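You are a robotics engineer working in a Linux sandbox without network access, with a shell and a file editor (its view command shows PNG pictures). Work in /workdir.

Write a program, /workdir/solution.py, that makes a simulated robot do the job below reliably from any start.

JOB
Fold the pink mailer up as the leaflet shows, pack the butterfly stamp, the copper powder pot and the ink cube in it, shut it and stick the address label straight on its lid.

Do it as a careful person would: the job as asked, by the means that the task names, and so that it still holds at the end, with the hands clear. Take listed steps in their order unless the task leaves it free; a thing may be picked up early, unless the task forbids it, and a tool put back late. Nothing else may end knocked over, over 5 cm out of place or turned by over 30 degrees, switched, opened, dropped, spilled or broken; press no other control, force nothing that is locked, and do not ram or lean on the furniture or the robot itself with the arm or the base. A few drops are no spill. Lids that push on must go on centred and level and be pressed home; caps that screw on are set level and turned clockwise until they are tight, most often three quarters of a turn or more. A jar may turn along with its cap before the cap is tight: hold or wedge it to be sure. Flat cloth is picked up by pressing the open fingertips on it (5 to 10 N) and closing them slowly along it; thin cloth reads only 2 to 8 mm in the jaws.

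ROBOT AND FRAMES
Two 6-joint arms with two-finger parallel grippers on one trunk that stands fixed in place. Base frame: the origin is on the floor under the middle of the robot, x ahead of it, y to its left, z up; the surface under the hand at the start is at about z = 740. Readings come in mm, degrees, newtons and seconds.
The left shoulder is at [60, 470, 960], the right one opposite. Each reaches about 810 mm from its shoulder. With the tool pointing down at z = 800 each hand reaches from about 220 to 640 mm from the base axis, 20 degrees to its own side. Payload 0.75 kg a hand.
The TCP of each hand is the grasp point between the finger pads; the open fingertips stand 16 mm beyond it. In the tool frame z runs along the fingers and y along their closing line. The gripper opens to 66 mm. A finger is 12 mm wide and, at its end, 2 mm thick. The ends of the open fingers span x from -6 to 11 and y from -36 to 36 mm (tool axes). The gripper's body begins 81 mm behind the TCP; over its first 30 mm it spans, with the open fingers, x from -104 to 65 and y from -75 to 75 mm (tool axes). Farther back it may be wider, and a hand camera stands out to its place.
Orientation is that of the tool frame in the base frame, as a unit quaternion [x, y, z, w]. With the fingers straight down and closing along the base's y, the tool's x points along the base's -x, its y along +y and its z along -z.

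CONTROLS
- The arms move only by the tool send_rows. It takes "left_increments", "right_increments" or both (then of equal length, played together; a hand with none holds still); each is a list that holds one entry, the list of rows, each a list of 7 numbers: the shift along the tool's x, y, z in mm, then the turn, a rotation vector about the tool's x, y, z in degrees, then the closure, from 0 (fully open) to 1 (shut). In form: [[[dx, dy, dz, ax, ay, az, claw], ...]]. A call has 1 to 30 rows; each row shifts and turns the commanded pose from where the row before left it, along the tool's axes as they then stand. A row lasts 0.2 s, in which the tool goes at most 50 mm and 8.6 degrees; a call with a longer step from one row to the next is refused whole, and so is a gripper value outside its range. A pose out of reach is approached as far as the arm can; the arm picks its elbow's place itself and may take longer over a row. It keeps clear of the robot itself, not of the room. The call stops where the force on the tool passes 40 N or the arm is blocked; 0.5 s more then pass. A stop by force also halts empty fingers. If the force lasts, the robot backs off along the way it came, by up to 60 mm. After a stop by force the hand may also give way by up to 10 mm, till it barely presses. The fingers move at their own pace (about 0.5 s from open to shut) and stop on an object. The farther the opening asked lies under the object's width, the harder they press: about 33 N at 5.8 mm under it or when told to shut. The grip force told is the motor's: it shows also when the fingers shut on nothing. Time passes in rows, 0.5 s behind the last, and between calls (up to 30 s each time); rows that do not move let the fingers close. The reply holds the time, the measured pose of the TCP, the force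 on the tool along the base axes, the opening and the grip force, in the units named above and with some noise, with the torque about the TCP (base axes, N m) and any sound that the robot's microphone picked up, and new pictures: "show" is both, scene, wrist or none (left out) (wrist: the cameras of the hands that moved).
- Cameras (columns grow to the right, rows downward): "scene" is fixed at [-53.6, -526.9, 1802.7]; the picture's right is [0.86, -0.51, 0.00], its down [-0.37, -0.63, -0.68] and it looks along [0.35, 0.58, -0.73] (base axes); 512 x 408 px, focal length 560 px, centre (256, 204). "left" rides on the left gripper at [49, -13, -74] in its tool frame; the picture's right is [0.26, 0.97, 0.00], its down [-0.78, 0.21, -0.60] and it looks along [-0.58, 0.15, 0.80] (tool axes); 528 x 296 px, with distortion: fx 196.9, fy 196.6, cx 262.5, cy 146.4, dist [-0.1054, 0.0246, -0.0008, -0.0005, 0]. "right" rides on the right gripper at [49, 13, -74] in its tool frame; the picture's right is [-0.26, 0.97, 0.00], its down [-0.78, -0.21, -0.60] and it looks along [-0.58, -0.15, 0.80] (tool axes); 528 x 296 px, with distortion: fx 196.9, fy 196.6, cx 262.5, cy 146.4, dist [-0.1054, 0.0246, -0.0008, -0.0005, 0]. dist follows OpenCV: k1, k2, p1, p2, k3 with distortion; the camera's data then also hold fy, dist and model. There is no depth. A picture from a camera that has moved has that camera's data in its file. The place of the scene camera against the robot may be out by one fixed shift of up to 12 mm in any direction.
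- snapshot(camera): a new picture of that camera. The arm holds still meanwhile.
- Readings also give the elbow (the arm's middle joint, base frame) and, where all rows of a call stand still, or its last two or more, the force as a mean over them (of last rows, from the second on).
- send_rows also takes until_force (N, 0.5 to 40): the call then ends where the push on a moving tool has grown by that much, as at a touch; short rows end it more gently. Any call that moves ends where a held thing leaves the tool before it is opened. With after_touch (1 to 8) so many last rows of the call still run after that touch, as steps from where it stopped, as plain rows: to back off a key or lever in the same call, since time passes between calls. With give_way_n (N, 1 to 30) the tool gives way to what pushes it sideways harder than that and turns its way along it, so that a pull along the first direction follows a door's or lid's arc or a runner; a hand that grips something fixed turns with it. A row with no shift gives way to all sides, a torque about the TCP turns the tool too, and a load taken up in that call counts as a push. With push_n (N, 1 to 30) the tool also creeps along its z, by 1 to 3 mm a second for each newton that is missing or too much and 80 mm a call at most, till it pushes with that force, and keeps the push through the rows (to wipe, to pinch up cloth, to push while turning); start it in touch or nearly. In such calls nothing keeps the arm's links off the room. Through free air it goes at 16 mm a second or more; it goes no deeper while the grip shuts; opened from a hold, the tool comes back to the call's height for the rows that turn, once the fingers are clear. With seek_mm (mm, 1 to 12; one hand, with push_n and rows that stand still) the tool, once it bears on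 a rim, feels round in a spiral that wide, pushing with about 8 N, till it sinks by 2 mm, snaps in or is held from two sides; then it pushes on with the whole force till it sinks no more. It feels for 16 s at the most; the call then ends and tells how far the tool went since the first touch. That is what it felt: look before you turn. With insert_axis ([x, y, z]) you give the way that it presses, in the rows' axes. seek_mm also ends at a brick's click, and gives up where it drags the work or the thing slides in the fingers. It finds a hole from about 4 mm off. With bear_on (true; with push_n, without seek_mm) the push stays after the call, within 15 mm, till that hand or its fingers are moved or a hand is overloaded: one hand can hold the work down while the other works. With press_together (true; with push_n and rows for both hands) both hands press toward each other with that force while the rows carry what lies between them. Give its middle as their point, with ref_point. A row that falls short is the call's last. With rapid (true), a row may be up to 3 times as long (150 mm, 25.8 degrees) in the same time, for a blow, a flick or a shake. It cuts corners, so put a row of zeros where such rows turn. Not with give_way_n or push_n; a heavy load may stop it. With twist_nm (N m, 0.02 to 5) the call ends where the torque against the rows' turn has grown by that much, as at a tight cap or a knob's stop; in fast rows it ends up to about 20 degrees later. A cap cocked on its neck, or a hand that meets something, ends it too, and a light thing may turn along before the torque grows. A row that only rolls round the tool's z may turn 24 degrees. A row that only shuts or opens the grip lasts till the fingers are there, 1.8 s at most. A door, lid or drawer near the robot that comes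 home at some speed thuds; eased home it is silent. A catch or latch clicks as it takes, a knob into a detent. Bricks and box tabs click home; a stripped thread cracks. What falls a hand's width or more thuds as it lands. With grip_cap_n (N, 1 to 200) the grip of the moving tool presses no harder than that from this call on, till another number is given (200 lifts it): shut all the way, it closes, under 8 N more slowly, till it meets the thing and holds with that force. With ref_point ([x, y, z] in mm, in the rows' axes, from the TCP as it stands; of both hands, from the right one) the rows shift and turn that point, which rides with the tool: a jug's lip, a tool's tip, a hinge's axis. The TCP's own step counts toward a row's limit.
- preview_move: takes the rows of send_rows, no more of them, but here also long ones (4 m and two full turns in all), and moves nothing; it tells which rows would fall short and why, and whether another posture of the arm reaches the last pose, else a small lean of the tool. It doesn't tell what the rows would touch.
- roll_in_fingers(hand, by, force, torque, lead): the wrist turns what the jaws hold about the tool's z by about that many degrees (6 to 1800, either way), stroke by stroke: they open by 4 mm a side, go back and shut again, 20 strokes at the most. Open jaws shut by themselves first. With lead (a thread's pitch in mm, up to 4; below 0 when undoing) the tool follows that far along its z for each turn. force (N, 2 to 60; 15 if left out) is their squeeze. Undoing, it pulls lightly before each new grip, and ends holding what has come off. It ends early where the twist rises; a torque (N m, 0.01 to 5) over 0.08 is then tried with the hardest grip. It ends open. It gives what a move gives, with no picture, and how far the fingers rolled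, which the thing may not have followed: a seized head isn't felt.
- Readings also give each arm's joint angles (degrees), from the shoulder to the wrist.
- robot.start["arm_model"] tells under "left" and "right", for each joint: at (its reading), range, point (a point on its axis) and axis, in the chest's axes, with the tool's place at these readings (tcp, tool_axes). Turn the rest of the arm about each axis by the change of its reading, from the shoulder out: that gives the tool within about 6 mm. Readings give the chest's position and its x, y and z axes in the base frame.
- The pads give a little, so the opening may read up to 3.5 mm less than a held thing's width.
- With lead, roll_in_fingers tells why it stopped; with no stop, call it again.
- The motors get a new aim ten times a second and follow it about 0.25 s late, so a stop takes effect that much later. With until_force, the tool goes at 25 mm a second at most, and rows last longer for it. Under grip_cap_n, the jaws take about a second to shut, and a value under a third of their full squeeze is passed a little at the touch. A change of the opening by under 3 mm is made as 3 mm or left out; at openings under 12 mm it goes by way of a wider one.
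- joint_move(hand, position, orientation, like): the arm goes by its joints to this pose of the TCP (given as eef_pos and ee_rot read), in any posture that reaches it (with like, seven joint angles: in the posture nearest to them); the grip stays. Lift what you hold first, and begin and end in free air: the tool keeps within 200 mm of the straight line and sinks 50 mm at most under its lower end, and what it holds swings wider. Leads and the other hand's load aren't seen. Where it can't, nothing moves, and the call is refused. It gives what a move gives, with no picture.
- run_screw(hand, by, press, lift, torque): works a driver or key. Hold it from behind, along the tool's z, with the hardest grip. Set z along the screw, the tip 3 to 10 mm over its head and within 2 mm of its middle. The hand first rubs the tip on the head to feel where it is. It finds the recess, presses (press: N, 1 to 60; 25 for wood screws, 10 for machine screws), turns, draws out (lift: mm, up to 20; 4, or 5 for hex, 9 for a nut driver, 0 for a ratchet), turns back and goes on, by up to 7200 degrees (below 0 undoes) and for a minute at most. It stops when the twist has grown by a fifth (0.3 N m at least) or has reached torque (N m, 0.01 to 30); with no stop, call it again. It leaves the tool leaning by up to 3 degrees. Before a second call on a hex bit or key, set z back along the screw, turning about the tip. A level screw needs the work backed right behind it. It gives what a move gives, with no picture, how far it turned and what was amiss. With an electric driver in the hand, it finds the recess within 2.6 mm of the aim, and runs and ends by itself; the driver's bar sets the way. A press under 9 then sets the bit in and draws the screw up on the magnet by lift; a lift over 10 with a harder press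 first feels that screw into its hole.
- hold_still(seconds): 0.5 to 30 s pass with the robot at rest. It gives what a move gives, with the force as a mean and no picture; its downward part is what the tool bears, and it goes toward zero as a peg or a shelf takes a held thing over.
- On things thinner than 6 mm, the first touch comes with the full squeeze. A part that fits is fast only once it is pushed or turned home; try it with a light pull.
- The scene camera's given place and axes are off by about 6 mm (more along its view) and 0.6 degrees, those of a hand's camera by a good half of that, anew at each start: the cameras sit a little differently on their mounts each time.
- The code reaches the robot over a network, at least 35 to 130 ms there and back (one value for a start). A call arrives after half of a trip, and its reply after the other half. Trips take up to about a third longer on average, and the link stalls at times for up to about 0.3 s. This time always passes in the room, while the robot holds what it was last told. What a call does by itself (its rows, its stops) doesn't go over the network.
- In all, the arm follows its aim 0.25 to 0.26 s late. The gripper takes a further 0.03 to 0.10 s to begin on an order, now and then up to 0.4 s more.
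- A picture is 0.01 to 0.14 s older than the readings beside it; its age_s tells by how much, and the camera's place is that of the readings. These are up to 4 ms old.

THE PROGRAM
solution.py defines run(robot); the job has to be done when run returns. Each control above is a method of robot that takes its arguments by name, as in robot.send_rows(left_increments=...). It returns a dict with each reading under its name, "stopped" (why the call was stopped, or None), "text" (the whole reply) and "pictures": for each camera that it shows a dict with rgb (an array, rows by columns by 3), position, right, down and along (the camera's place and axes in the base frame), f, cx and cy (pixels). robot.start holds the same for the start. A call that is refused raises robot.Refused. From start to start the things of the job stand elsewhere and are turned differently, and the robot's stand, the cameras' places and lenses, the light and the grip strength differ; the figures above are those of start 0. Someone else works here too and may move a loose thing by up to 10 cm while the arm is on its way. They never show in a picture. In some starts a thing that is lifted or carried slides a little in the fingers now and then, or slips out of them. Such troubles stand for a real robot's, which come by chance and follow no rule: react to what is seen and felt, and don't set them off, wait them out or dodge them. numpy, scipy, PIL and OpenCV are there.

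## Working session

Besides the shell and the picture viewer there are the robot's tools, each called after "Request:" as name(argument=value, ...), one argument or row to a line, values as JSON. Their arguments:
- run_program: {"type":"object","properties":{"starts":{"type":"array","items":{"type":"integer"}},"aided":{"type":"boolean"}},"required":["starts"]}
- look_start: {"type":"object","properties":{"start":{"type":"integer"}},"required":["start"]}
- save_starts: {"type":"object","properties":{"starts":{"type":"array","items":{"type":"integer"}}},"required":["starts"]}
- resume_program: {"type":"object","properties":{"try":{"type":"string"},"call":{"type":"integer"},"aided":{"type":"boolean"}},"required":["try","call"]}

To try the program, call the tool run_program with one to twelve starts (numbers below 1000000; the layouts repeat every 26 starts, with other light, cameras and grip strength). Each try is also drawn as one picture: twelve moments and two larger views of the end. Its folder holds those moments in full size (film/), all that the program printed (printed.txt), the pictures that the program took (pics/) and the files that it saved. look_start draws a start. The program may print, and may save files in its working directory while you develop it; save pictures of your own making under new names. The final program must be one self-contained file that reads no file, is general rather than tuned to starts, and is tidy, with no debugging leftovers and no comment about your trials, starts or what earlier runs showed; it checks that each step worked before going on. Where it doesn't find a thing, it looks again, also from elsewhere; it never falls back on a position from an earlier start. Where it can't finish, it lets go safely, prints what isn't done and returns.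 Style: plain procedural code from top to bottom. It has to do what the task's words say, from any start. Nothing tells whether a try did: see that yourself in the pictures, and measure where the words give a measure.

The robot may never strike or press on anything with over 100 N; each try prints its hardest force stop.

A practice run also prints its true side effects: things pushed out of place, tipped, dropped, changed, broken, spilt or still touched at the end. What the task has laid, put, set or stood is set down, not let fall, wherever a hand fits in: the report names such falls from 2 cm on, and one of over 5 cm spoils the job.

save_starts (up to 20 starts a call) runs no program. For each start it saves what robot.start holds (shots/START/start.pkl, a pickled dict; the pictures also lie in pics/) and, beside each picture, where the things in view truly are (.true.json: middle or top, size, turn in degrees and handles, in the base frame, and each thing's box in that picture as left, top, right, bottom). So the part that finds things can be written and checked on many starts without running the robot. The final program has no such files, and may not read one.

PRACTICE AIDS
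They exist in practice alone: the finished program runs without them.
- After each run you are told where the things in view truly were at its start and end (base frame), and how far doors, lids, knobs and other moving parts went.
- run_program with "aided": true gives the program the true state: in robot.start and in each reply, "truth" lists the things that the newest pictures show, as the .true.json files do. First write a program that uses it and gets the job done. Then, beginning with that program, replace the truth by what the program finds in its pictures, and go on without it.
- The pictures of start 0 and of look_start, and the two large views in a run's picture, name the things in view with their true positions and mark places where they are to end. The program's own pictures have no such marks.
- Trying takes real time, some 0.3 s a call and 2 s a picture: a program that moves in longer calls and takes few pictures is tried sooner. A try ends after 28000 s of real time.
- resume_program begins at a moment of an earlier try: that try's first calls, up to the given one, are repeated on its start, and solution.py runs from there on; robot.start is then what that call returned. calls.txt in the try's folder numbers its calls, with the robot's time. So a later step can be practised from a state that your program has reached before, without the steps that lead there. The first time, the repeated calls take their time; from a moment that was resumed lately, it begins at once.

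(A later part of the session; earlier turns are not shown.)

View /workdir/tmp/a.png

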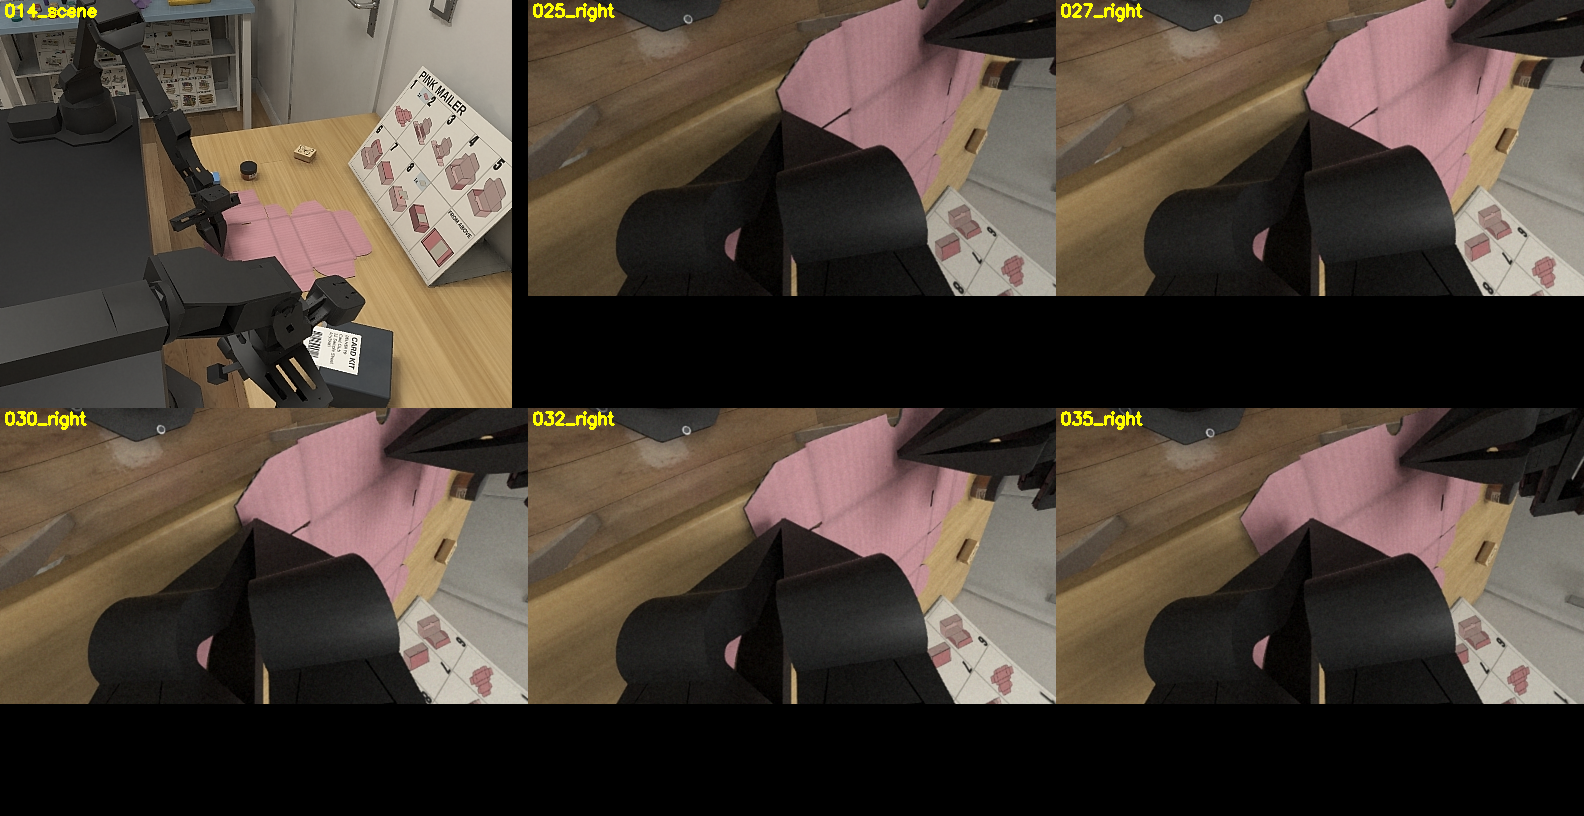

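```bash
cd /workdir && ls -la . dev tmp runs && cat dev/lib.py
```

```text
.:
total 64
drwxr-xr-x  8 agent agent  4096 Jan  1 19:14 .
drwxr-xr-x 22 root  root   4096 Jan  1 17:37 ..
-rwxr-xr-x  1 agent agent   187 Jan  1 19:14 b.sh
drwxr-xr-x  2 agent agent  4096 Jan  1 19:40 dev
drwxr-xr-x  2 agent agent  4096 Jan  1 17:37 pics
drwxr-xr-x 11 agent agent  4096 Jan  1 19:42 runs
drwxr-xr-x 28 agent agent  4096 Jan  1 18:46 shots
-rw-r--r--  1 agent agent 22218 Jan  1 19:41 solution.py
drwxr-xr-x  3 agent agent  4096 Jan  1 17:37 start0
drwxr-xr-x  2 agent agent  4096 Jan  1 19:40 tmp

dev:
total 64
drwxr-xr-x 2 agent agent  4096 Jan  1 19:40 .
drwxr-xr-x 8 agent agent  4096 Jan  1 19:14 ..
-rw-r--r-- 1 agent agent  1922 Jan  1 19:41 dbg.py
-rw-r--r-- 1 agent agent  1919 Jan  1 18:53 e1.py
-rw-r--r-- 1 agent agent  1205 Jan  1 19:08 e2.py
-rw-r--r-- 1 agent agent  1209 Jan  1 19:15 e3.py
-rw-r--r-- 1 agent agent  1094 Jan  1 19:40 e4.py
-rw-r--r-- 1 agent agent  2031 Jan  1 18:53 kin.py
-rw-r--r-- 1 agent agent 19202 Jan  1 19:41 lib.py
-rw-r--r-- 1 agent agent  1866 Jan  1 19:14 mock.py
-rw-r--r-- 1 agent agent  4181 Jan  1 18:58 see.py

runs:
total 44
drwxr-xr-x 11 agent agent 4096 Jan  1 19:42 .
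drwxr-xr-x  8 agent agent 4096 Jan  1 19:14 ..
drwxr-xr-x  3 agent agent 4096 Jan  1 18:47 003_start13
drwxr-xr-x  4 agent agent 4096 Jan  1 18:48 004_start13
drwxr-xr-x  4 agent agent 4096 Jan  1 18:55 005_start5
drwxr-xr-x  4 agent agent 4096 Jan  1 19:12 006_start14
drwxr-xr-x  4 agent agent 4096 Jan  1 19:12 006_start5
drwxr-xr-x  4 agent agent 4096 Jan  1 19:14 007_start5
drwxr-xr-x  4 agent agent 4096 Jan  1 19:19 008_start5
drwxr-xr-x  4 agent agent 4096 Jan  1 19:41 009_start5
drwxr-xr-x  4 agent agent 4096 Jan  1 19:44 010_start5

tmp:
total 61416
drwxr-xr-x 2 agent agent     4096 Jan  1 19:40 .
drwxr-xr-x 8 agent agent     4096 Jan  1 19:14 ..
-rw-r--r-- 1 agent agent  1579233 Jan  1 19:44 a.png
-rw-r--r-- 1 agent agent      674 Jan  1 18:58 a1.py
-rw-r--r-- 1 agent agent     1025 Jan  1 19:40 a10.py
-rw-r--r-- 1 agent agent     1122 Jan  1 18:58 a2.py
-rw-r--r-- 1 agent agent     1952 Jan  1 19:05 a3.py
-rw-r--r-- 1 agent agent     1953 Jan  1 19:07 a3b.py
-rw-r--r-- 1 agent agent     1458 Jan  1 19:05 a4.py
-rw-r--r-- 1 agent agent      814 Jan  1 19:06 a5.py
-rw-r--r-- 1 agent agent     3169 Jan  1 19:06 a6.py
-rw-r--r-- 1 agent agent     2071 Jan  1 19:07 a7.py
-rw-r--r-- 1 agent agent     1261 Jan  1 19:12 a8.py
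-rw-r--r-- 1 agent agent      849 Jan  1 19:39 a9.py
-rw-r--r-- 1 agent agent  2656928 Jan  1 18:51 avg.npy
-rw-r--r-- 1 agent agent  1467417 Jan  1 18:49 b.png
-rw-r--r-- 1 agent agent      538 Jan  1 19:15 cal.pkl
-rw-r--r-- 1 agent agent 23722657 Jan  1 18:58 fit5.pkl
-rw-r--r-- 1 agent agent 23722976 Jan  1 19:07 fit5b.pkl
-rw-r--r-- 1 agent agent      946 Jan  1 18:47 geo.py
-rw-r--r-- 1 agent agent  2817504 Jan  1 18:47 m0.png
-rw-r--r-- 1 agent agent  2763321 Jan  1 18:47 m1.png
-rw-r--r-- 1 agent agent  2482187 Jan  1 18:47 m2.png
-rw-r--r-- 1 agent agent      865 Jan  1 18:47 mont.py
-rw-r--r-- 1 agent agent      642 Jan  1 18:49 mp.py
-rw-r--r-- 1 agent agent  1581544 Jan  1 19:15 pics.pkl
-rw-r--r-- 1 agent agent     2403 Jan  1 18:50 tmpl.py
-rw-r--r-- 1 agent agent     1336 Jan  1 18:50 vis.py
import numpy as np
import cv2
from scipy.spatial import cKDTree
from scipy.spatial.transform import Rotation

HANDS = ('left', 'right')
SIDE = {'left': -1, 'right': 1}
JOINTS = [0, 1, 3, 4, 5, 6]
TABLE = 740.0
CARD = 2.8
TIP = np.array([4.0, 0.0, 16.0])
UP = np.array([0.0, 0.0, 1.0])
S = {}


def rotv(v):
    a = float(np.sqrt(v[0] * v[0] + v[1] * v[1] + v[2] * v[2]))
    if a < 1e-12:
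        return np.eye(3)
    x, y, z = v[0] / a, v[1] / a, v[2] / a
    c, s = np.cos(a), np.sin(a)
    k = 1 - c
    return np.array([[c + x * x * k, x * y * k - z * s, x * z * k + y * s],
                     [x * y * k + z * s, c + y * y * k, y * z * k - x * s],
                     [x * z * k - y * s, y * z * k + x * s, c + z * z * k]])


def logr(R):
    return Rotation.from_matrix(R).as_rotvec()


def Rx(a):
    return rotv([np.radians(a), 0, 0])


def Ry(a):
    return rotv([0, np.radians(a), 0])


def Rz(a):
    return rotv([0, 0, np.radians(a)])


def unit(v):
    v = np.asarray(v, float)
    return v / np.linalg.norm(v)


def square(M):
    U, _, V = np.linalg.svd(np.asarray(M, float))
    return U @ V


def fk(arm, q, full=False):
    R, t, P, A = np.eye(3), np.zeros(3), [], []
    for i in range(6):
        p, a = R @ arm['point'][i] + t, R @ arm['axis'][i]
        P.append(p)
        A.append(a)
        Q = rotv(a * (q[i] - arm['at'][i]))
        R, t = Q @ R, Q @ (t - p) + p
    p, R = R @ arm['tcp'] + t, R @ arm['axes']
    return (p, R, np.array(P), np.array(A)) if full else (p, R)


def ik(arm, p, R, q):
    q = np.array(q, float)
    for _ in range(60):
        p0, R0, P, A = fk(arm, q, True)
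        e = np.r_[p - p0, 200 * logr(R @ R0.T)]
        if np.linalg.norm(e) < 0.03:
            break
        J = np.vstack([np.cross(A, p0 - P).T, 200 * A.T])
        d = np.linalg.solve(J.T @ J + 10 * np.eye(6), J.T @ e)
        q = np.clip(q + d * min(1, 0.3 / np.abs(d).max()), arm['range'][:, 0], arm['range'][:, 1])
    return q, np.linalg.norm(e)


def friction(arm, q):
    p, _, P, _ = fk(arm, q, True)
    reach = np.linalg.norm((P[4] - P[1])[:2]) + 0.3 * np.linalg.norm((p - P[1])[:2])
    return np.radians([0.19, 0.0015 * reach - 0.02, 0.43, 0.14, 0.24, 0.21])


def take(reply):
    S['reply'] = reply
    for h in HANDS:
        arm = S[h]
        p, R = np.array(reply[h + '_eef_pos']), Rotation.from_quat(reply[h + '_ee_rot']).as_matrix()
        arm['read'] = (p, R)
        arm['q'] = ik(arm, p, R, np.radians(np.array(reply[h + '_joint angles'])[JOINTS]))[0]
        arm['width'] = reply[h + '_gripper_width']
    return reply


def setup(robot):
    S.clear()
    S['robot'] = robot
    start = robot.start
    chest = np.array([0, 0, 960.0])
    for h in HANDS:
        m = start['arm_model'][h]
        axis = np.array(m['axis'])[JOINTS]
        S[h] = dict(at=np.radians(np.array(m['at'])[JOINTS]), range=np.radians(np.array(m['range'])[JOINTS]),
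                    point=np.array(m['point'])[JOINTS] + chest, axis=axis / np.linalg.norm(axis, axis=1)[:, None],
                    tcp=np.array(m['tcp']) + chest, axes=square(np.array(m['tool_axes']).T),
                    zero=np.zeros(6), mount=np.zeros(6), bias=np.zeros(6), way=np.zeros(6), claw=0.0, name=h)
    take(start)
    for h in HANDS:
        arm = S[h]
        arm['cmd'], arm['aim'] = arm['read'], arm['q'].copy()
        arm['claw'] = float(np.clip(1 - arm['width'] / 66, 0, 1))


def where(h, point=TIP):
    p, R = fk(S[h], S[h]['q'] + S[h]['zero'])
    return p + R @ point, R


def aimed(h, point=TIP):
    p, R = fk(S[h], S[h]['aim'] + S[h]['zero'])
    return p + R @ point, R


def hand_axes(az, tilt, roll=0.0):
    """Tool leaning `tilt` from plumb, tip toward azimuth `az`; roll 0 has the camera below the fingers."""
    return Rz(az) @ Ry(-tilt) @ np.diag([-1.0, 1, -1]) @ Rz(roll)


def sample(h, poses, point, step, turn):
    """Joint path through the poses, one entry a row."""
    arm = S[h]
    p0, R0 = aimed(h, point)
    ps, Rs, ts = [p0], [R0], [0.0]
    for p, R in poses:
        ts.append(ts[-1] + max(np.linalg.norm(p - ps[-1]) / step,
                               np.degrees(np.linalg.norm(logr(Rs[-1].T @ R))) / turn, 1e-6))
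        ps.append(np.asarray(p, float))
        Rs.append(R)
    n = int(np.ceil(ts[-1]))
    marks = list(np.linspace(0, ts[-1], n + 1)[1:])
    if n > 2 and step > 8:
        marks[-1:] = [marks[-1] - 0.45, marks[-1] - 0.15, marks[-1] - 0.04, marks[-1]]
    q, path = arm['aim'] + arm['zero'], []
    for t in marks:
        i = int(np.clip(np.searchsorted(ts, t), 1, len(ts) - 1))
        f = (t - ts[i - 1]) / (ts[i] - ts[i - 1])
        R = Rs[i - 1] @ rotv(f * logr(Rs[i - 1].T @ Rs[i]))
        q, miss = ik(arm, ps[i - 1] + f * (ps[i] - ps[i - 1]) - R @ point, R, q)
        if miss > 1 or q[2] < np.radians(20):
            raise Failed('the %s hand cannot reach %s' % (h, np.round(ps[i])))
        path.append(q - arm['zero'])
    return path


class Failed(Exception):
    pass


def rows_for(h, path, claws):
    """Rows along a joint path, with each joint's friction fed forward."""
    arm = S[h]
    rows, goals = [], []
    for k, q in enumerate(path):
        arm['way'] = np.clip(arm['way'] + np.degrees(q - arm['aim']) / 0.05, -1, 1)
        lead = arm['bias'] + arm['way'] * friction(arm, q)
        if k == 0:
            goals.append((arm['aim'] + lead, arm['claw'] if len(path) > 1 else claws[0]))
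        goals.append((q + lead, claws[k]))
        arm['aim'] = q
    for q, claw in goals:
        p, R = fk(arm, q)
        p0, R0 = arm['cmd']
        rv = logr(R0.T @ R)
        n = int(max(1, np.ceil(np.linalg.norm(p - p0) / 49), np.ceil(np.degrees(np.linalg.norm(rv)) / 8.5)))
        group = [[float(x) for x in np.r_[(R0 @ rotv(rv * i / n)).T @ (p - p0) / n, np.degrees(rv) / n, claw]]
                 for i in range(n)]
        rows.append(group)
        arm['cmd'] = (p, R)
    arm['claw'] = claws[-1]
    return rows


def play(paths, claws=None, show='none', learn=True, **options):
    """Send joint paths of one or both hands, stretched to the same length."""
    n = max(len(p) for p in paths.values())
    groups, moved = {}, {}
    for h, path in paths.items():
        full = np.array([S[h]['aim']] + list(path))
        t = np.linspace(0, len(path), n + 1)[1:]
        path = np.stack([np.interp(t, np.arange(len(full)), full[:, j]) for j in range(6)], 1)
        claw = (claws or {}).get(h)
        claw = S[h]['claw'] if claw is None else claw
        moved[h] = S[h]['q'].copy()
        groups[h] = rows_for(h, path, list(np.broadcast_to(claw, n)))
    rows = {h: [] for h in paths}
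    for k in range(n + 1):
        m = max(len(g[k]) for g in groups.values())
        for h, g in groups.items():
            rows[h] += g[k] + [[0.0] * 6 + g[k][-1][6:]] * (m - len(g[k]))
    count = len(next(iter(rows.values())))
    size = int(np.ceil(count / np.ceil(count / 30)))
    for i in range(0, count, size):
        reply = take(S['robot'].send_rows(show=show if i + size >= count else 'none', **options,
                                          **{h + '_increments': [r[i:i + size]] for h, r in rows.items()}))
        if reply['stopped']:
            print('STOPPED', reply['stopped'])
            for h in paths:
                arm = S[h]
                arm['cmd'], arm['aim'], arm['way'] = arm['read'], arm['q'].copy(), np.zeros(6)
            return reply
    if learn:
        for h in paths:
            arm = S[h]
            sliding = (np.abs(arm['way']) > 0.99) & ((arm['q'] - moved[h]) * arm['way'] > np.radians(0.1))
            error = arm['aim'] - arm['q']
            arm['bias'] += np.where(sliding, 0.8 * error, 0)
            arm['aim'] = np.where(sliding, arm['aim'] - 0.8 * error, arm['aim'])
    return reply


def move(h, poses, step=30.0, turn=7.0, claw=None, point=TIP, **options):
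    if isinstance(poses, tuple):
        poses = [poses]
    return play({h: sample(h, poses, point, step, turn)}, {h: claw}, **options)


def posture(h, p, R, point=TIP, roll=None):
    """Joint angles for a pose, elbow up and wrist bent down, with the wrist's roll nearest to `roll`."""
    arm = S[h]
    d = p - 216 * R[:, 2] - arm['point'][1]
    seed = np.array([SIDE[h] * np.arctan2(d[1], d[0]), 0.4, 1.6, 0, 1.0, 0])
    seed[5] = np.dot(logr(fk(arm, seed)[1].T @ R), [0, 0, 1]) * np.dot(fk(arm, seed, True)[3][5], fk(arm, seed)[1][:, 2])
    free = dict(arm, range=arm['range'] * [[1], [1], [1], [1], [1], [3]])
    q, miss = ik(free, p - R @ point, R, seed)
    q[5] = (q[5] + np.pi) % (2 * np.pi) - np.pi
    if miss > 1 or q[2] < np.radians(20) or abs(q[5]) > np.radians(171):
        raise Failed('the %s hand cannot reach %s %s' % (h, np.round(p), np.degrees(q)))
    return q - arm['zero']


def swing(h, p, R, point=TIP):
    """Joint path to a pose that keeps the tip on the straight line but turns the wrist by its joints."""
    arm = S[h]
    q0, q1 = arm['aim'] + arm['zero'], posture(h, p, R, point) + arm['zero']
    p0 = aimed(h, point)[0]
    n = int(np.ceil(max(np.linalg.norm(p - p0) / 35, np.degrees(np.abs(q1 - q0).max()) / 7, 1)))
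    path = []
    for t in np.r_[np.arange(1, n), n - 0.45, n - 0.15, n - 0.04, n] / n:
        q = q0 + t * (q1 - q0)
        Q = fk(arm, q)[1]
        q2, miss = ik(arm, p0 + t * (p - p0) - Q @ point, Q, q)
        path.append((q2 if miss < 1 and np.abs(q2 - q).max() < 0.5 else q) - arm['zero'])
    return path


def travel(h, p, R, claw=None, point=TIP, **options):
    return play({h: swing(h, p, R, point)}, {h: claw}, **options)


def settle(h, p, R, tolerance=0.8, point=TIP, tries=4):
    """Bring the tool's point onto p in free air."""
    for _ in range(tries):
        if np.linalg.norm(where(h, point)[0] - p) < tolerance:
            break
        arm = S[h]
        error = arm['aim'] - arm['q']
        arm['bias'] += 0.5 * error
        arm['aim'] = arm['aim'] - 0.5 * error
        move(h, (p, R), 4, 2, point=point)
    return where(h, point)[0] - p


def grip(h, claw, **options):
    S[h]['claw'] = claw
    return take(S['robot'].send_rows(**{h + '_increments': [[[0.0] * 6 + [float(claw)]] * 2]}, **options))


# ---------------------------------------------------------------- vision
HALF = [(0, 252.7), (54, 252.7), (62.2, 249.6), (68, 244.6), (71.6, 238.2), (73.1, 231), (73.2, 205.9), (78.2, 205.9),
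        (78.2, 198.9), (121.8, 183.7), (121.8, 150.1), (113.9, 136.4), (105.7, 124.9), (97.5, 116.4), (88, 109.7),
        (79, 106.7), (79, 105.3), (86, 105.3), (86, 103.3), (108.5, 101.5), (133.2, 87.2), (133.2, 58.6), (129.6, 54.4),
        (130, 53.2), (142.9, 53.2), (142.9, 49.5), (200.3, 46.2), (200.3, 9.2), (203.1, 7.2)]
HALF += [(x, -y) for x, y in HALF[:16:-1]] + [(11, -105.3), (9.5, -99.6), (5.5, -95.6), (0, -94.1)]


def edge_points(poly, step):
    P, N = [], []
    for a, b in zip(poly, poly[1:]):
        L = np.linalg.norm(b - a)
        n = max(1, int(L / step))
        P += [a + (b - a) * (i + 0.5) / n for i in range(n)]
        N += [[(a - b)[1] / L, (b - a)[0] / L]] * n
    return np.array(P), np.array(N)


BLANK = np.array(HALF + [(-x, y) for x, y in HALF[-2::-1]], float)
RIM, RIM_NORMAL = edge_points(BLANK, 0.5)
RIM_TREE = cKDTree(RIM)


def cam_pose(pic):
    return np.array(pic['position'], float), square(np.array([pic['right'], pic['down'], pic['along']]).T)


def project(pic, q):
    z = np.maximum(q[..., 2], 1e-3)
    x, y = q[..., 0] / z, q[..., 1] / z
    if 'dist' in pic:
        k1, k2, p1, p2, _ = pic['dist']
        r2 = np.minimum(x * x + y * y, 6)
        k = 1 + k1 * r2 + k2 * r2 * r2
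        x, y = x * k + 2 * p1 * x * y + p2 * (r2 + 2 * x * x), y * k + p1 * (r2 + 2 * y * y) + 2 * p2 * x * y
    return np.stack([pic['f'] * x + pic['cx'], pic.get('fy', pic['f']) * y + pic['cy']], -1)


def rays(pic, uv):
    uv = np.asarray(uv, float).reshape(-1, 2)
    x = xd = (uv[:, 0] - pic['cx']) / pic['f']
    y = yd = (uv[:, 1] - pic['cy']) / pic.get('fy', pic['f'])
    if 'dist' in pic:
        k1, k2, p1, p2, _ = pic['dist']
        for _ in range(20):
            r2 = x * x + y * y
            k = 1 + k1 * r2 + k2 * r2 * r2
            x, y = (xd - 2 * p1 * x * y - p2 * (r2 + 2 * x * x)) / k, (yd - p1 * (r2 + 2 * y * y) - 2 * p2 * x * y) / k
    return np.stack([x, y, np.ones_like(x)], -1)


def dark_mask(rgb):
    v = cv2.GaussianBlur(rgb.max(-1).astype(np.float32), (0, 0), 0.7)
    return cv2.morphologyEx((v < 0.42 * np.percentile(v, 85)).astype(np.uint8), cv2.MORPH_OPEN, np.ones((5, 5)))


def pink_mask(rgb):
    L = np.log(cv2.GaussianBlur(rgb.astype(np.float32), (0, 0), 0.7) + 6)
    k = L[..., 2] + 0.6 * L[..., 0] - 1.6 * L[..., 1]
    v = rgb.max(-1)
    lit = v > 0.42 * np.percentile(v, 85)
    level = np.median(k[lit & (k > np.percentile(k[lit], 97) - 0.15)])
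    return cv2.morphologyEx(((k > level - 0.2) & lit).astype(np.uint8), cv2.MORPH_OPEN, np.ones((3, 3)))


def pink_edge(rgb):
    f = rgb.astype(np.float32)
    lin = f[..., 2] + 0.45 * f[..., 0] - 1.45 * f[..., 1]
    m = pink_mask(rgb)
    dark = cv2.dilate(dark_mask(rgb), np.ones((9, 9)))
    core = cv2.erode(m, np.ones((5, 5))).astype(np.float32)
    near = cv2.dilate(m, np.ones((7, 7))) > 0
    rest = (~near & (dark == 0)).astype(np.float32)
    level = sum(cv2.GaussianBlur(lin * w, (0, 0), 4) / (cv2.GaussianBlur(w, (0, 0), 4) + 1e-6) for w in (core, rest)) / 2
    a = np.where(core > 0, 5, np.where(near, cv2.GaussianBlur(lin, (0, 0), 0.6) - level, -5)).astype(np.float32)
    big = (cv2.resize(a, None, fx=4, fy=4, interpolation=cv2.INTER_LINEAR) > 0).astype(np.uint8)
    lines = [c[:, 0] for c in cv2.findContours(big, cv2.RETR_EXTERNAL, cv2.CHAIN_APPROX_NONE)[0] if cv2.contourArea(c) > 1000]
    if not lines:
        return np.zeros((0, 2))
    uv = (np.vstack(lines)[::8] + 0.5) / 4
    i = uv.astype(int)
    H, W = m.shape
    return uv[(dark[i[:, 1], i[:, 0]] == 0) & (uv[:, 0] > 3) & (uv[:, 0] < W - 3) & (uv[:, 1] > 3) & (uv[:, 1] < H - 3)]


def view(h):
    """The newest picture of a hand's camera with the arm's readings."""
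    pic = dict(S['reply']['pictures'][h])
    c, C = cam_pose(pic)
    p, R = S[h]['read']
    pic.update(hand=h, q=S[h]['q'].copy(), seat=(R.T @ (c - p), R.T @ C), width=S[h]['width'])
    return pic


def camera(pic, zero=None, mount=None):
    arm = S[pic['hand']]
    zero = arm['zero'] if zero is None else zero
    mount = arm['mount'] if mount is None else mount
    p, R = fk(arm, pic['q'] + zero)
    return p + R @ (pic['seat'][0] + mount[:3]), R @ rotv(mount[3:]) @ pic['seat'][1]


def on_blank(pic, c, C, place):
    D = pic['rays'] @ C.T
    t = (TABLE + CARD - c[2]) / np.minimum(D[:, 2], -1e-2)
    P = (c + D * t[:, None] - [place[0], place[1], 0]) @ Rz(place[2])
    return P[:, :2], t * np.linalg.norm(pic['rays'], axis=1) / pic['f']


def fit_camera(pic, place):
    """Pose of the camera from the outline of the flat blank, and its information matrix."""
    c, C = camera(pic)
    x = np.zeros(6)
    W = np.diag([15.0 ** -2] * 3 + [0.08 ** -2] * 3)
    steps = np.diag([1e-2] * 3 + [1e-4] * 3)
    for scale in (14, 12, 10, 8, 6, 4, 3, 2, 2, 1.5, 1, 1, 1, 1):
        P, px = on_blank(pic, c + x[:3], rotv(x[3:]) @ C, place)
        d, j = RIM_TREE.query(P)
        r = ((P - RIM[j]) * RIM_NORMAL[j]).sum(1) / px
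        J = np.stack([((on_blank(pic, c + (x + e)[:3], rotv((x + e)[3:]) @ C, place)[0] - P) * RIM_NORMAL[j]).sum(1) / px / e.max()
                      for e in steps], 1)
        w = 1 / (1 + (d / px / scale) ** 2) ** 2 / scale ** 2 / 2
        H = J.T @ (J * w[:, None])
        x -= np.linalg.solve(H + W, J.T @ (w * r) + W @ x)
    return c + x[:3], rotv(x[3:]) @ C, H, int(np.sum(d / px < 1))


def calibrate(pics, place):
    """Joint zeros, camera mounts and the blank's place from pictures of the flat blank."""
    from scipy.optimize import least_squares
    seen = []
    for pic in pics:
        pic['rays'] = rays(pic, pink_edge(pic['rgb']))
        c, C, H, count = fit_camera(pic, place)
        noise = np.linalg.inv(H + 1e-6 * np.eye(6)) + np.diag([0.6 ** 2] * 3 + [0.003 ** 2] * 3)
        if count > 80:
            seen.append((pic, c, C, np.linalg.cholesky(np.linalg.inv(noise)).T))
    origin = np.array([place[0], place[1], 0])
    spread = np.r_[np.tile(np.r_[np.radians([1, 0.6, 0.6, 2.5, 2.5, 2.5]), [4] * 3, np.radians([0.3] * 3)], 2), 30, 30, 5]

    def misfit(x):
        x = x * spread
        out = []
        for pic, c, C, L in seen:
            k = 12 * HANDS.index(pic['hand'])
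            c1, C1 = camera(pic, x[k:k + 6], x[k + 6:k + 12])
            Y = Rz(x[26])
            out.append(L @ np.r_[c1 - (Y @ (c - origin) + origin + [x[24], x[25], 0]), logr(C1 @ (Y @ C).T)])
        for k, h in enumerate(HANDS):
            if 'finger' in S[h]:
                out.append((x[12 * k + 6:12 * k + 9] - S[h]['finger']) / 0.5)
        return np.r_[np.concatenate(out), x / spread]

    fit = least_squares(misfit, np.zeros(27), loss='soft_l1', f_scale=2.0, diff_step=None)
    x = fit.x * spread
    for k, h in enumerate(HANDS):
        S[h]['zero'], S[h]['mount'] = x[12 * k:12 * k + 6], x[12 * k + 6:12 * k + 12]
        print(h, np.degrees(S[h]['zero']).round(2), S[h]['mount'][:3].round(1), np.degrees(S[h]['mount'][3:]).round(2))
    print('calibrated on', len(seen), 'of', len(pics), 'chi', np.sqrt(2 * fit.cost / len(fit.fun)).round(2))
    return np.array(place) + x[24:]


def at(u, v, z=0.0):
    place = S['place']
    return np.array([place[0], place[1], TABLE]) + Rz(place[2]) @ [u, v, z]


def lean(az, tilt, roll=0.0):
    """Hand axes with the azimuth counted from the box's u."""
    return hand_axes(S['place'][2] + az, tilt, roll)


def stretch(h, tip, R):
    """How far the wrist lies from the shoulder."""
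    return np.linalg.norm(tip - 216 * R[:, 2] - S[h]['point'][1])


def park(h):
    travel(h, np.array([300, -SIDE[h] * 400, 950.0]), hand_axes(SIDE[h] * 20, 0))


def survey(place):
    pics = []
    for h in HANDS:
        park(h)
    o = np.array([place[0], place[1], TABLE]) + Rz(place[2]) @ [0, 60, 0]
    for h in HANDS:
        s = SIDE[h]
        for back, height, az, tilt, roll in ((120, 130, 45, 20, 45), (60, 150, 55, 15, 0), (110, 100, 70, 35, -60),
                                             (40, 120, 55, 30, -130), (20, 130, 50, 35, 60), (60, 130, 55, 25, 110)):
            d = unit((o - S[h]['point'][1]) * [1, 1, 0])
            base = np.degrees(np.arctan2(d[1], d[0]))
            p = o - back * d + height * UP
            while stretch(h, p, hand_axes(base + s * (az - 55), tilt)) > 560:
                p, tilt = p - 4 * d, tilt + 1
            travel(h, p, hand_axes(base + s * (az - 55), tilt, s * roll), claw=0, show='wrist')
            pics.append(view(h))
        park(h)
    return pics


def press(h, depth):
    """Bear down with the tips by commanding `depth` below where they rest."""
    p, R = where(h)
    inward = unit((S[h]['point'][1] - p) * [1, 1, 0])
    return move(h, (p - depth * UP + 0.45 * depth * inward, R), 3, learn=False)


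def hold(h, u, v, R, z=8.0, depth=9.0):
    travel(h, at(u, v, 70), R, claw=1)
    move(h, (at(u, v, z + 6), R), 10)
    settle(h, at(u, v, z + 6), R)
    move(h, (at(u, v, z - 4), R), 3, learn=False)
    press(h, depth)
```

```bash
cd /workdir && cat dev/dbg.py && cat dev/mock.py && cat b.sh && cat dev/e4.py && cat tmp/mp.py && cat tmp/vis.py
```

```text
import pickle
np.set_printoptions(precision=1, suppress=True, linewidth=200)
SHORT = {'left': 'L', 'right': 'R', 'outer wall': 'out', 'wall top': 'top', 'inner wall': 'in', 'front ear': 'fe', 'back ear': 'be', 'lid wing': 'wing', 'front wall': 'F', 'back wall': 'B', 'tuck flap': 'tuck', 'pink mailer ': '', ' ': ''}
LOG = []
def truth(name):
    for t in S['reply'].get('truth', []):
        if t['name'] == name:
            return t
def state(tag='', cam='scene', only=None):
    if cam:
        r = S['robot'].snapshot(camera=cam)
        S['reply'] = dict(S['reply'], truth=r.get('truth', []), pictures=r['pictures'])
    out = []
    for t in S['reply'].get('truth', []):
        n = t['name']
        for a, b in SHORT.items():
            n = n.replace(a, b)
        if 'now' in t and (abs(t['now']) > 0.6):
            out.append('%s=%.0f' % (n, t['now']))
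        if t['name'] == 'pink mailer':
            out.insert(0, '%s y%s t%s' % (t['centre'], t['yaw'], t['tilt']))
    print('[%.0fs]' % S['reply']['t'], tag, ' '.join(out))
def local(h, point=TIP):
    return ((where(h, point)[0] - at(0, 0, 0)) @ Rz(S['place'][2])).round(1)
def save_cal(name):
    pickle.dump({h: {k: S[h][k] for k in ('zero', 'mount')} for h in HANDS} | {'place': S['place']}, open(name, 'wb'))
    print({h: {k: S[h][k].round(5).tolist() for k in ('zero', 'mount')} for h in HANDS}, S['place'].round(2).tolist())
CAL = {389: {'left': {'zero': [-0.01353, -0.00932, 0.00402, 0.04841, -0.00209, -0.02829], 'mount': [6.9189, -3.01195, -3.08763, -0.00144, 6e-05, 0.00052]}, 'right': {'zero': [-0.00177, -0.00575, 0.00486, 0.00031, -0.00243, 0.01581], 'mount': [1.26348, 1.0121, 1.87184, -0.00334, -0.00418, 0.00018]}, 'place': [389.46, 14.67, -89.67]}}
def known():
    c = CAL[int(truth('pink mailer')['centre'][0])]
    for h in HANDS:
        S[h].update({k: np.array(v) for k, v in c[h].items()})
    S['place'] = np.array(c['place'])
"""Kinematic stand-in: python3 dev/mock.py START [file]; checks reach and syntax only."""
import sys, pickle, json, copy, numpy as np, runpy, os
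from scipy.spatial.transform import Rotation
s=int(sys.argv[1]); f=sys.argv[2] if len(sys.argv)>2 else '/workdir/solution.py'
start=pickle.load(open(f'/workdir/shots/{s}/start.pkl','rb'))
start['truth']=json.load(open(f'/workdir/shots/{s}/pics/000_scene.true.json'))['things']
G={'__name__':'sol'}; exec(compile(open(f).read(),f,'exec'),G)
os.chdir('/workdir/tmp')
class R:
    Refused=RuntimeError
    def __init__(s): s.start=start; s.r=dict(start); s.n=0; s.q={}; s.p={}; s.pics=0
    def send_rows(s,show='none',**k):
        s.n+=1; r=dict(s.r)
        for h in ('left','right'):
            rows=k.get(h+'_increments')
            if not rows: continue
            assert len(rows[0])<=30
            arm=G['S'][h]; p,Rm=s.p.get(h,(np.array(start[h+'_eef_pos']),Rotation.from_quat(start[h+'_ee_rot']).as_matrix()))
            for w in rows[0]:
                assert np.linalg.norm(w[:3])<=50 and np.linalg.norm(w[3:6])<=8.6 and 0<=w[6]<=1
                p=p+Rm@w[:3]; Rm=Rm@G['rotv'](np.radians(w[3:6]))
            s.p[h]=(p,Rm); q,e=G['ik'](arm,p,Rm,arm['aim']); q=q-arm['way']*G['friction'](arm,q)
            p,Rm=G['fk'](arm,q); r[h+'_eef_pos']=list(p); r[h+'_ee_rot']=list(Rotation.from_matrix(Rm).as_quat())
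            r[h+'_joint angles']=list(np.insert(np.degrees(q),2,0)); r[h+'_gripper_width']=66*(1-rows[0][-1][6]); n=len(rows[0])
        r['t']+=0.2*n+0.5; s.r=r; s.pics+=show!='none'; return r
    def snapshot(s,camera): s.pics+=1; return s.r
    def hold_still(s,seconds): return s.r
G['MOCK']=True
G['calibrate']=lambda pics,place:np.array(place,float)
if len(sys.argv)<=3: G['print']=lambda *a,**k:None
rb=R()
try: G['run'](rb)
finally: print('calls',rb.n,'pics',rb.pics,'t',round(rb.r['t']))
#!/bin/bash
# b.sh exp start : build and check on the mock
cd /workdir; cat dev/lib.py dev/dbg.py dev/$1.py > solution.py; python3 dev/mock.py ${2:-5} solution.py $3 2>&1 | tail -${4:-6}
def run(robot):
    setup(robot); known()
    park('left'); park('right')
    hold('left', 0, -75, lean(20, 35, 0))
    print('hold', local('left'), S['reply']['left_wrist_force'])
    state('held')
    h = 'right'
    R = lean(180, 35, 90)
    travel(h, at(150, -72, 50), R, claw=1)
    move(h, (at(142, -72, 8), R), 10); settle(h, at(142, -72, 8), R)
    move(h, (at(142, -72, 0), R), 2, learn=False); print(local(h))
    z0 = local(h)[2]
    move(h, (at(131, -72, z0), R), 2, learn=False); print(local(h)); state('pushed', h)
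    def arc(a, r):
        return at(84.8 + r * np.cos(np.radians(a)), -72, z0 + r * np.sin(np.radians(a)))
    for a, r in ((8, 45), (16, 43), (30, 40), (60, 40)):
        move(h, (arc(a, r), R), 2, learn=False); print(local(h)); state('a%d' % a, h)
    for a in (60, 90, 120, 150):
        move(h, [(arc(b, 40), R) for b in range(30, a + 1, 10)], 6); state('fold %d' % a, h)
        move(h, [(arc(b, 40), R) for b in range(a, 19, -10)], 6); state('   free', h)
    robot.hold_still(seconds=30); state('later', h)
    move(h, (at(150, -72, 100), R)); state('end')
import sys, glob, numpy as np, cv2
# usage: mp.py out cols scale files...
out,cols,sc=sys.argv[1],int(sys.argv[2]),float(sys.argv[3])
ims=[]
for f in sys.argv[4:]:
    im=cv2.imread(f); im=cv2.resize(im,None,fx=sc,fy=sc,interpolation=cv2.INTER_CUBIC if sc>1 else cv2.INTER_AREA)
    cv2.putText(im,f.split('/')[-1][:-4],(4,16),0,0.55,(0,255,255),2); ims.append(im)
H=max(i.shape[0] for i in ims);W=max(i.shape[1] for i in ims)
ims=[cv2.copyMakeBorder(i,0,H-i.shape[0],0,W-i.shape[1],0) for i in ims]
while len(ims)%cols: ims.append(np.zeros_like(ims[0]))
cv2.imwrite(out,np.vstack([np.hstack(ims[i:i+cols]) for i in range(0,len(ims),cols)]))
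import numpy as np, cv2, json, pickle
from scipy.spatial.transform import Rotation as Rot
def load(path):
    p=json.load(open(path+'.json')); p['rgb']=cv2.imread(path+'.png')[:,:,::-1].copy(); return p
def cam_pose(p):
    R=np.array([p['right'],p['down'],p['along']],float).T
    U,_,V=np.linalg.svd(R); return np.array(p['position'],float),U@V
def project(p,P,c=None,R=None):
    if c is None: c,R=cam_pose(p)
    q=(P-c)@R; z=np.maximum(q[...,2],1e-3); x=q[...,0]/z; y=q[...,1]/z
    if 'dist' in p:
        k1,k2,p1,p2,k3=p['dist']; r2=np.minimum(x*x+y*y,6)
        k=1+k1*r2+k2*r2*r2
        x,y=x*k+2*p1*x*y+p2*(r2+2*x*x),y*k+p1*(r2+2*y*y)+2*p2*x*y
    return np.stack([p['f']*x+p['cx'],p.get('fy',p['f'])*y+p['cy']],-1)
def Rz(a):
    a=np.radians(a); return np.array([[np.cos(a),-np.sin(a),0],[np.sin(a),np.cos(a),0],[0,0,1]])
def truth(s):
    th={}
    for c in ['scene','left','right']:
        for x in json.load(open(f'shots/{s}/pics/000_{c}.true.json'))['things']: th[x['name']]=x
    return th
def rectify(p,o,yaw,sc=2,c=None,R=None,z=742.5,box=(-230,230,-130,280)):
    u,v=np.meshgrid(np.arange(box[0],box[1],1/sc),np.arange(box[3],box[2],-1/sc))
    P=np.stack([u,v,0*u],-1)@Rz(yaw).T+[o[0],o[1],z]
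    uv=project(p,P,c,R).astype(np.float32)
    return cv2.remap(p['rgb'],uv[...,0]-0.5,uv[...,1]-0.5,cv2.INTER_CUBIC)
```

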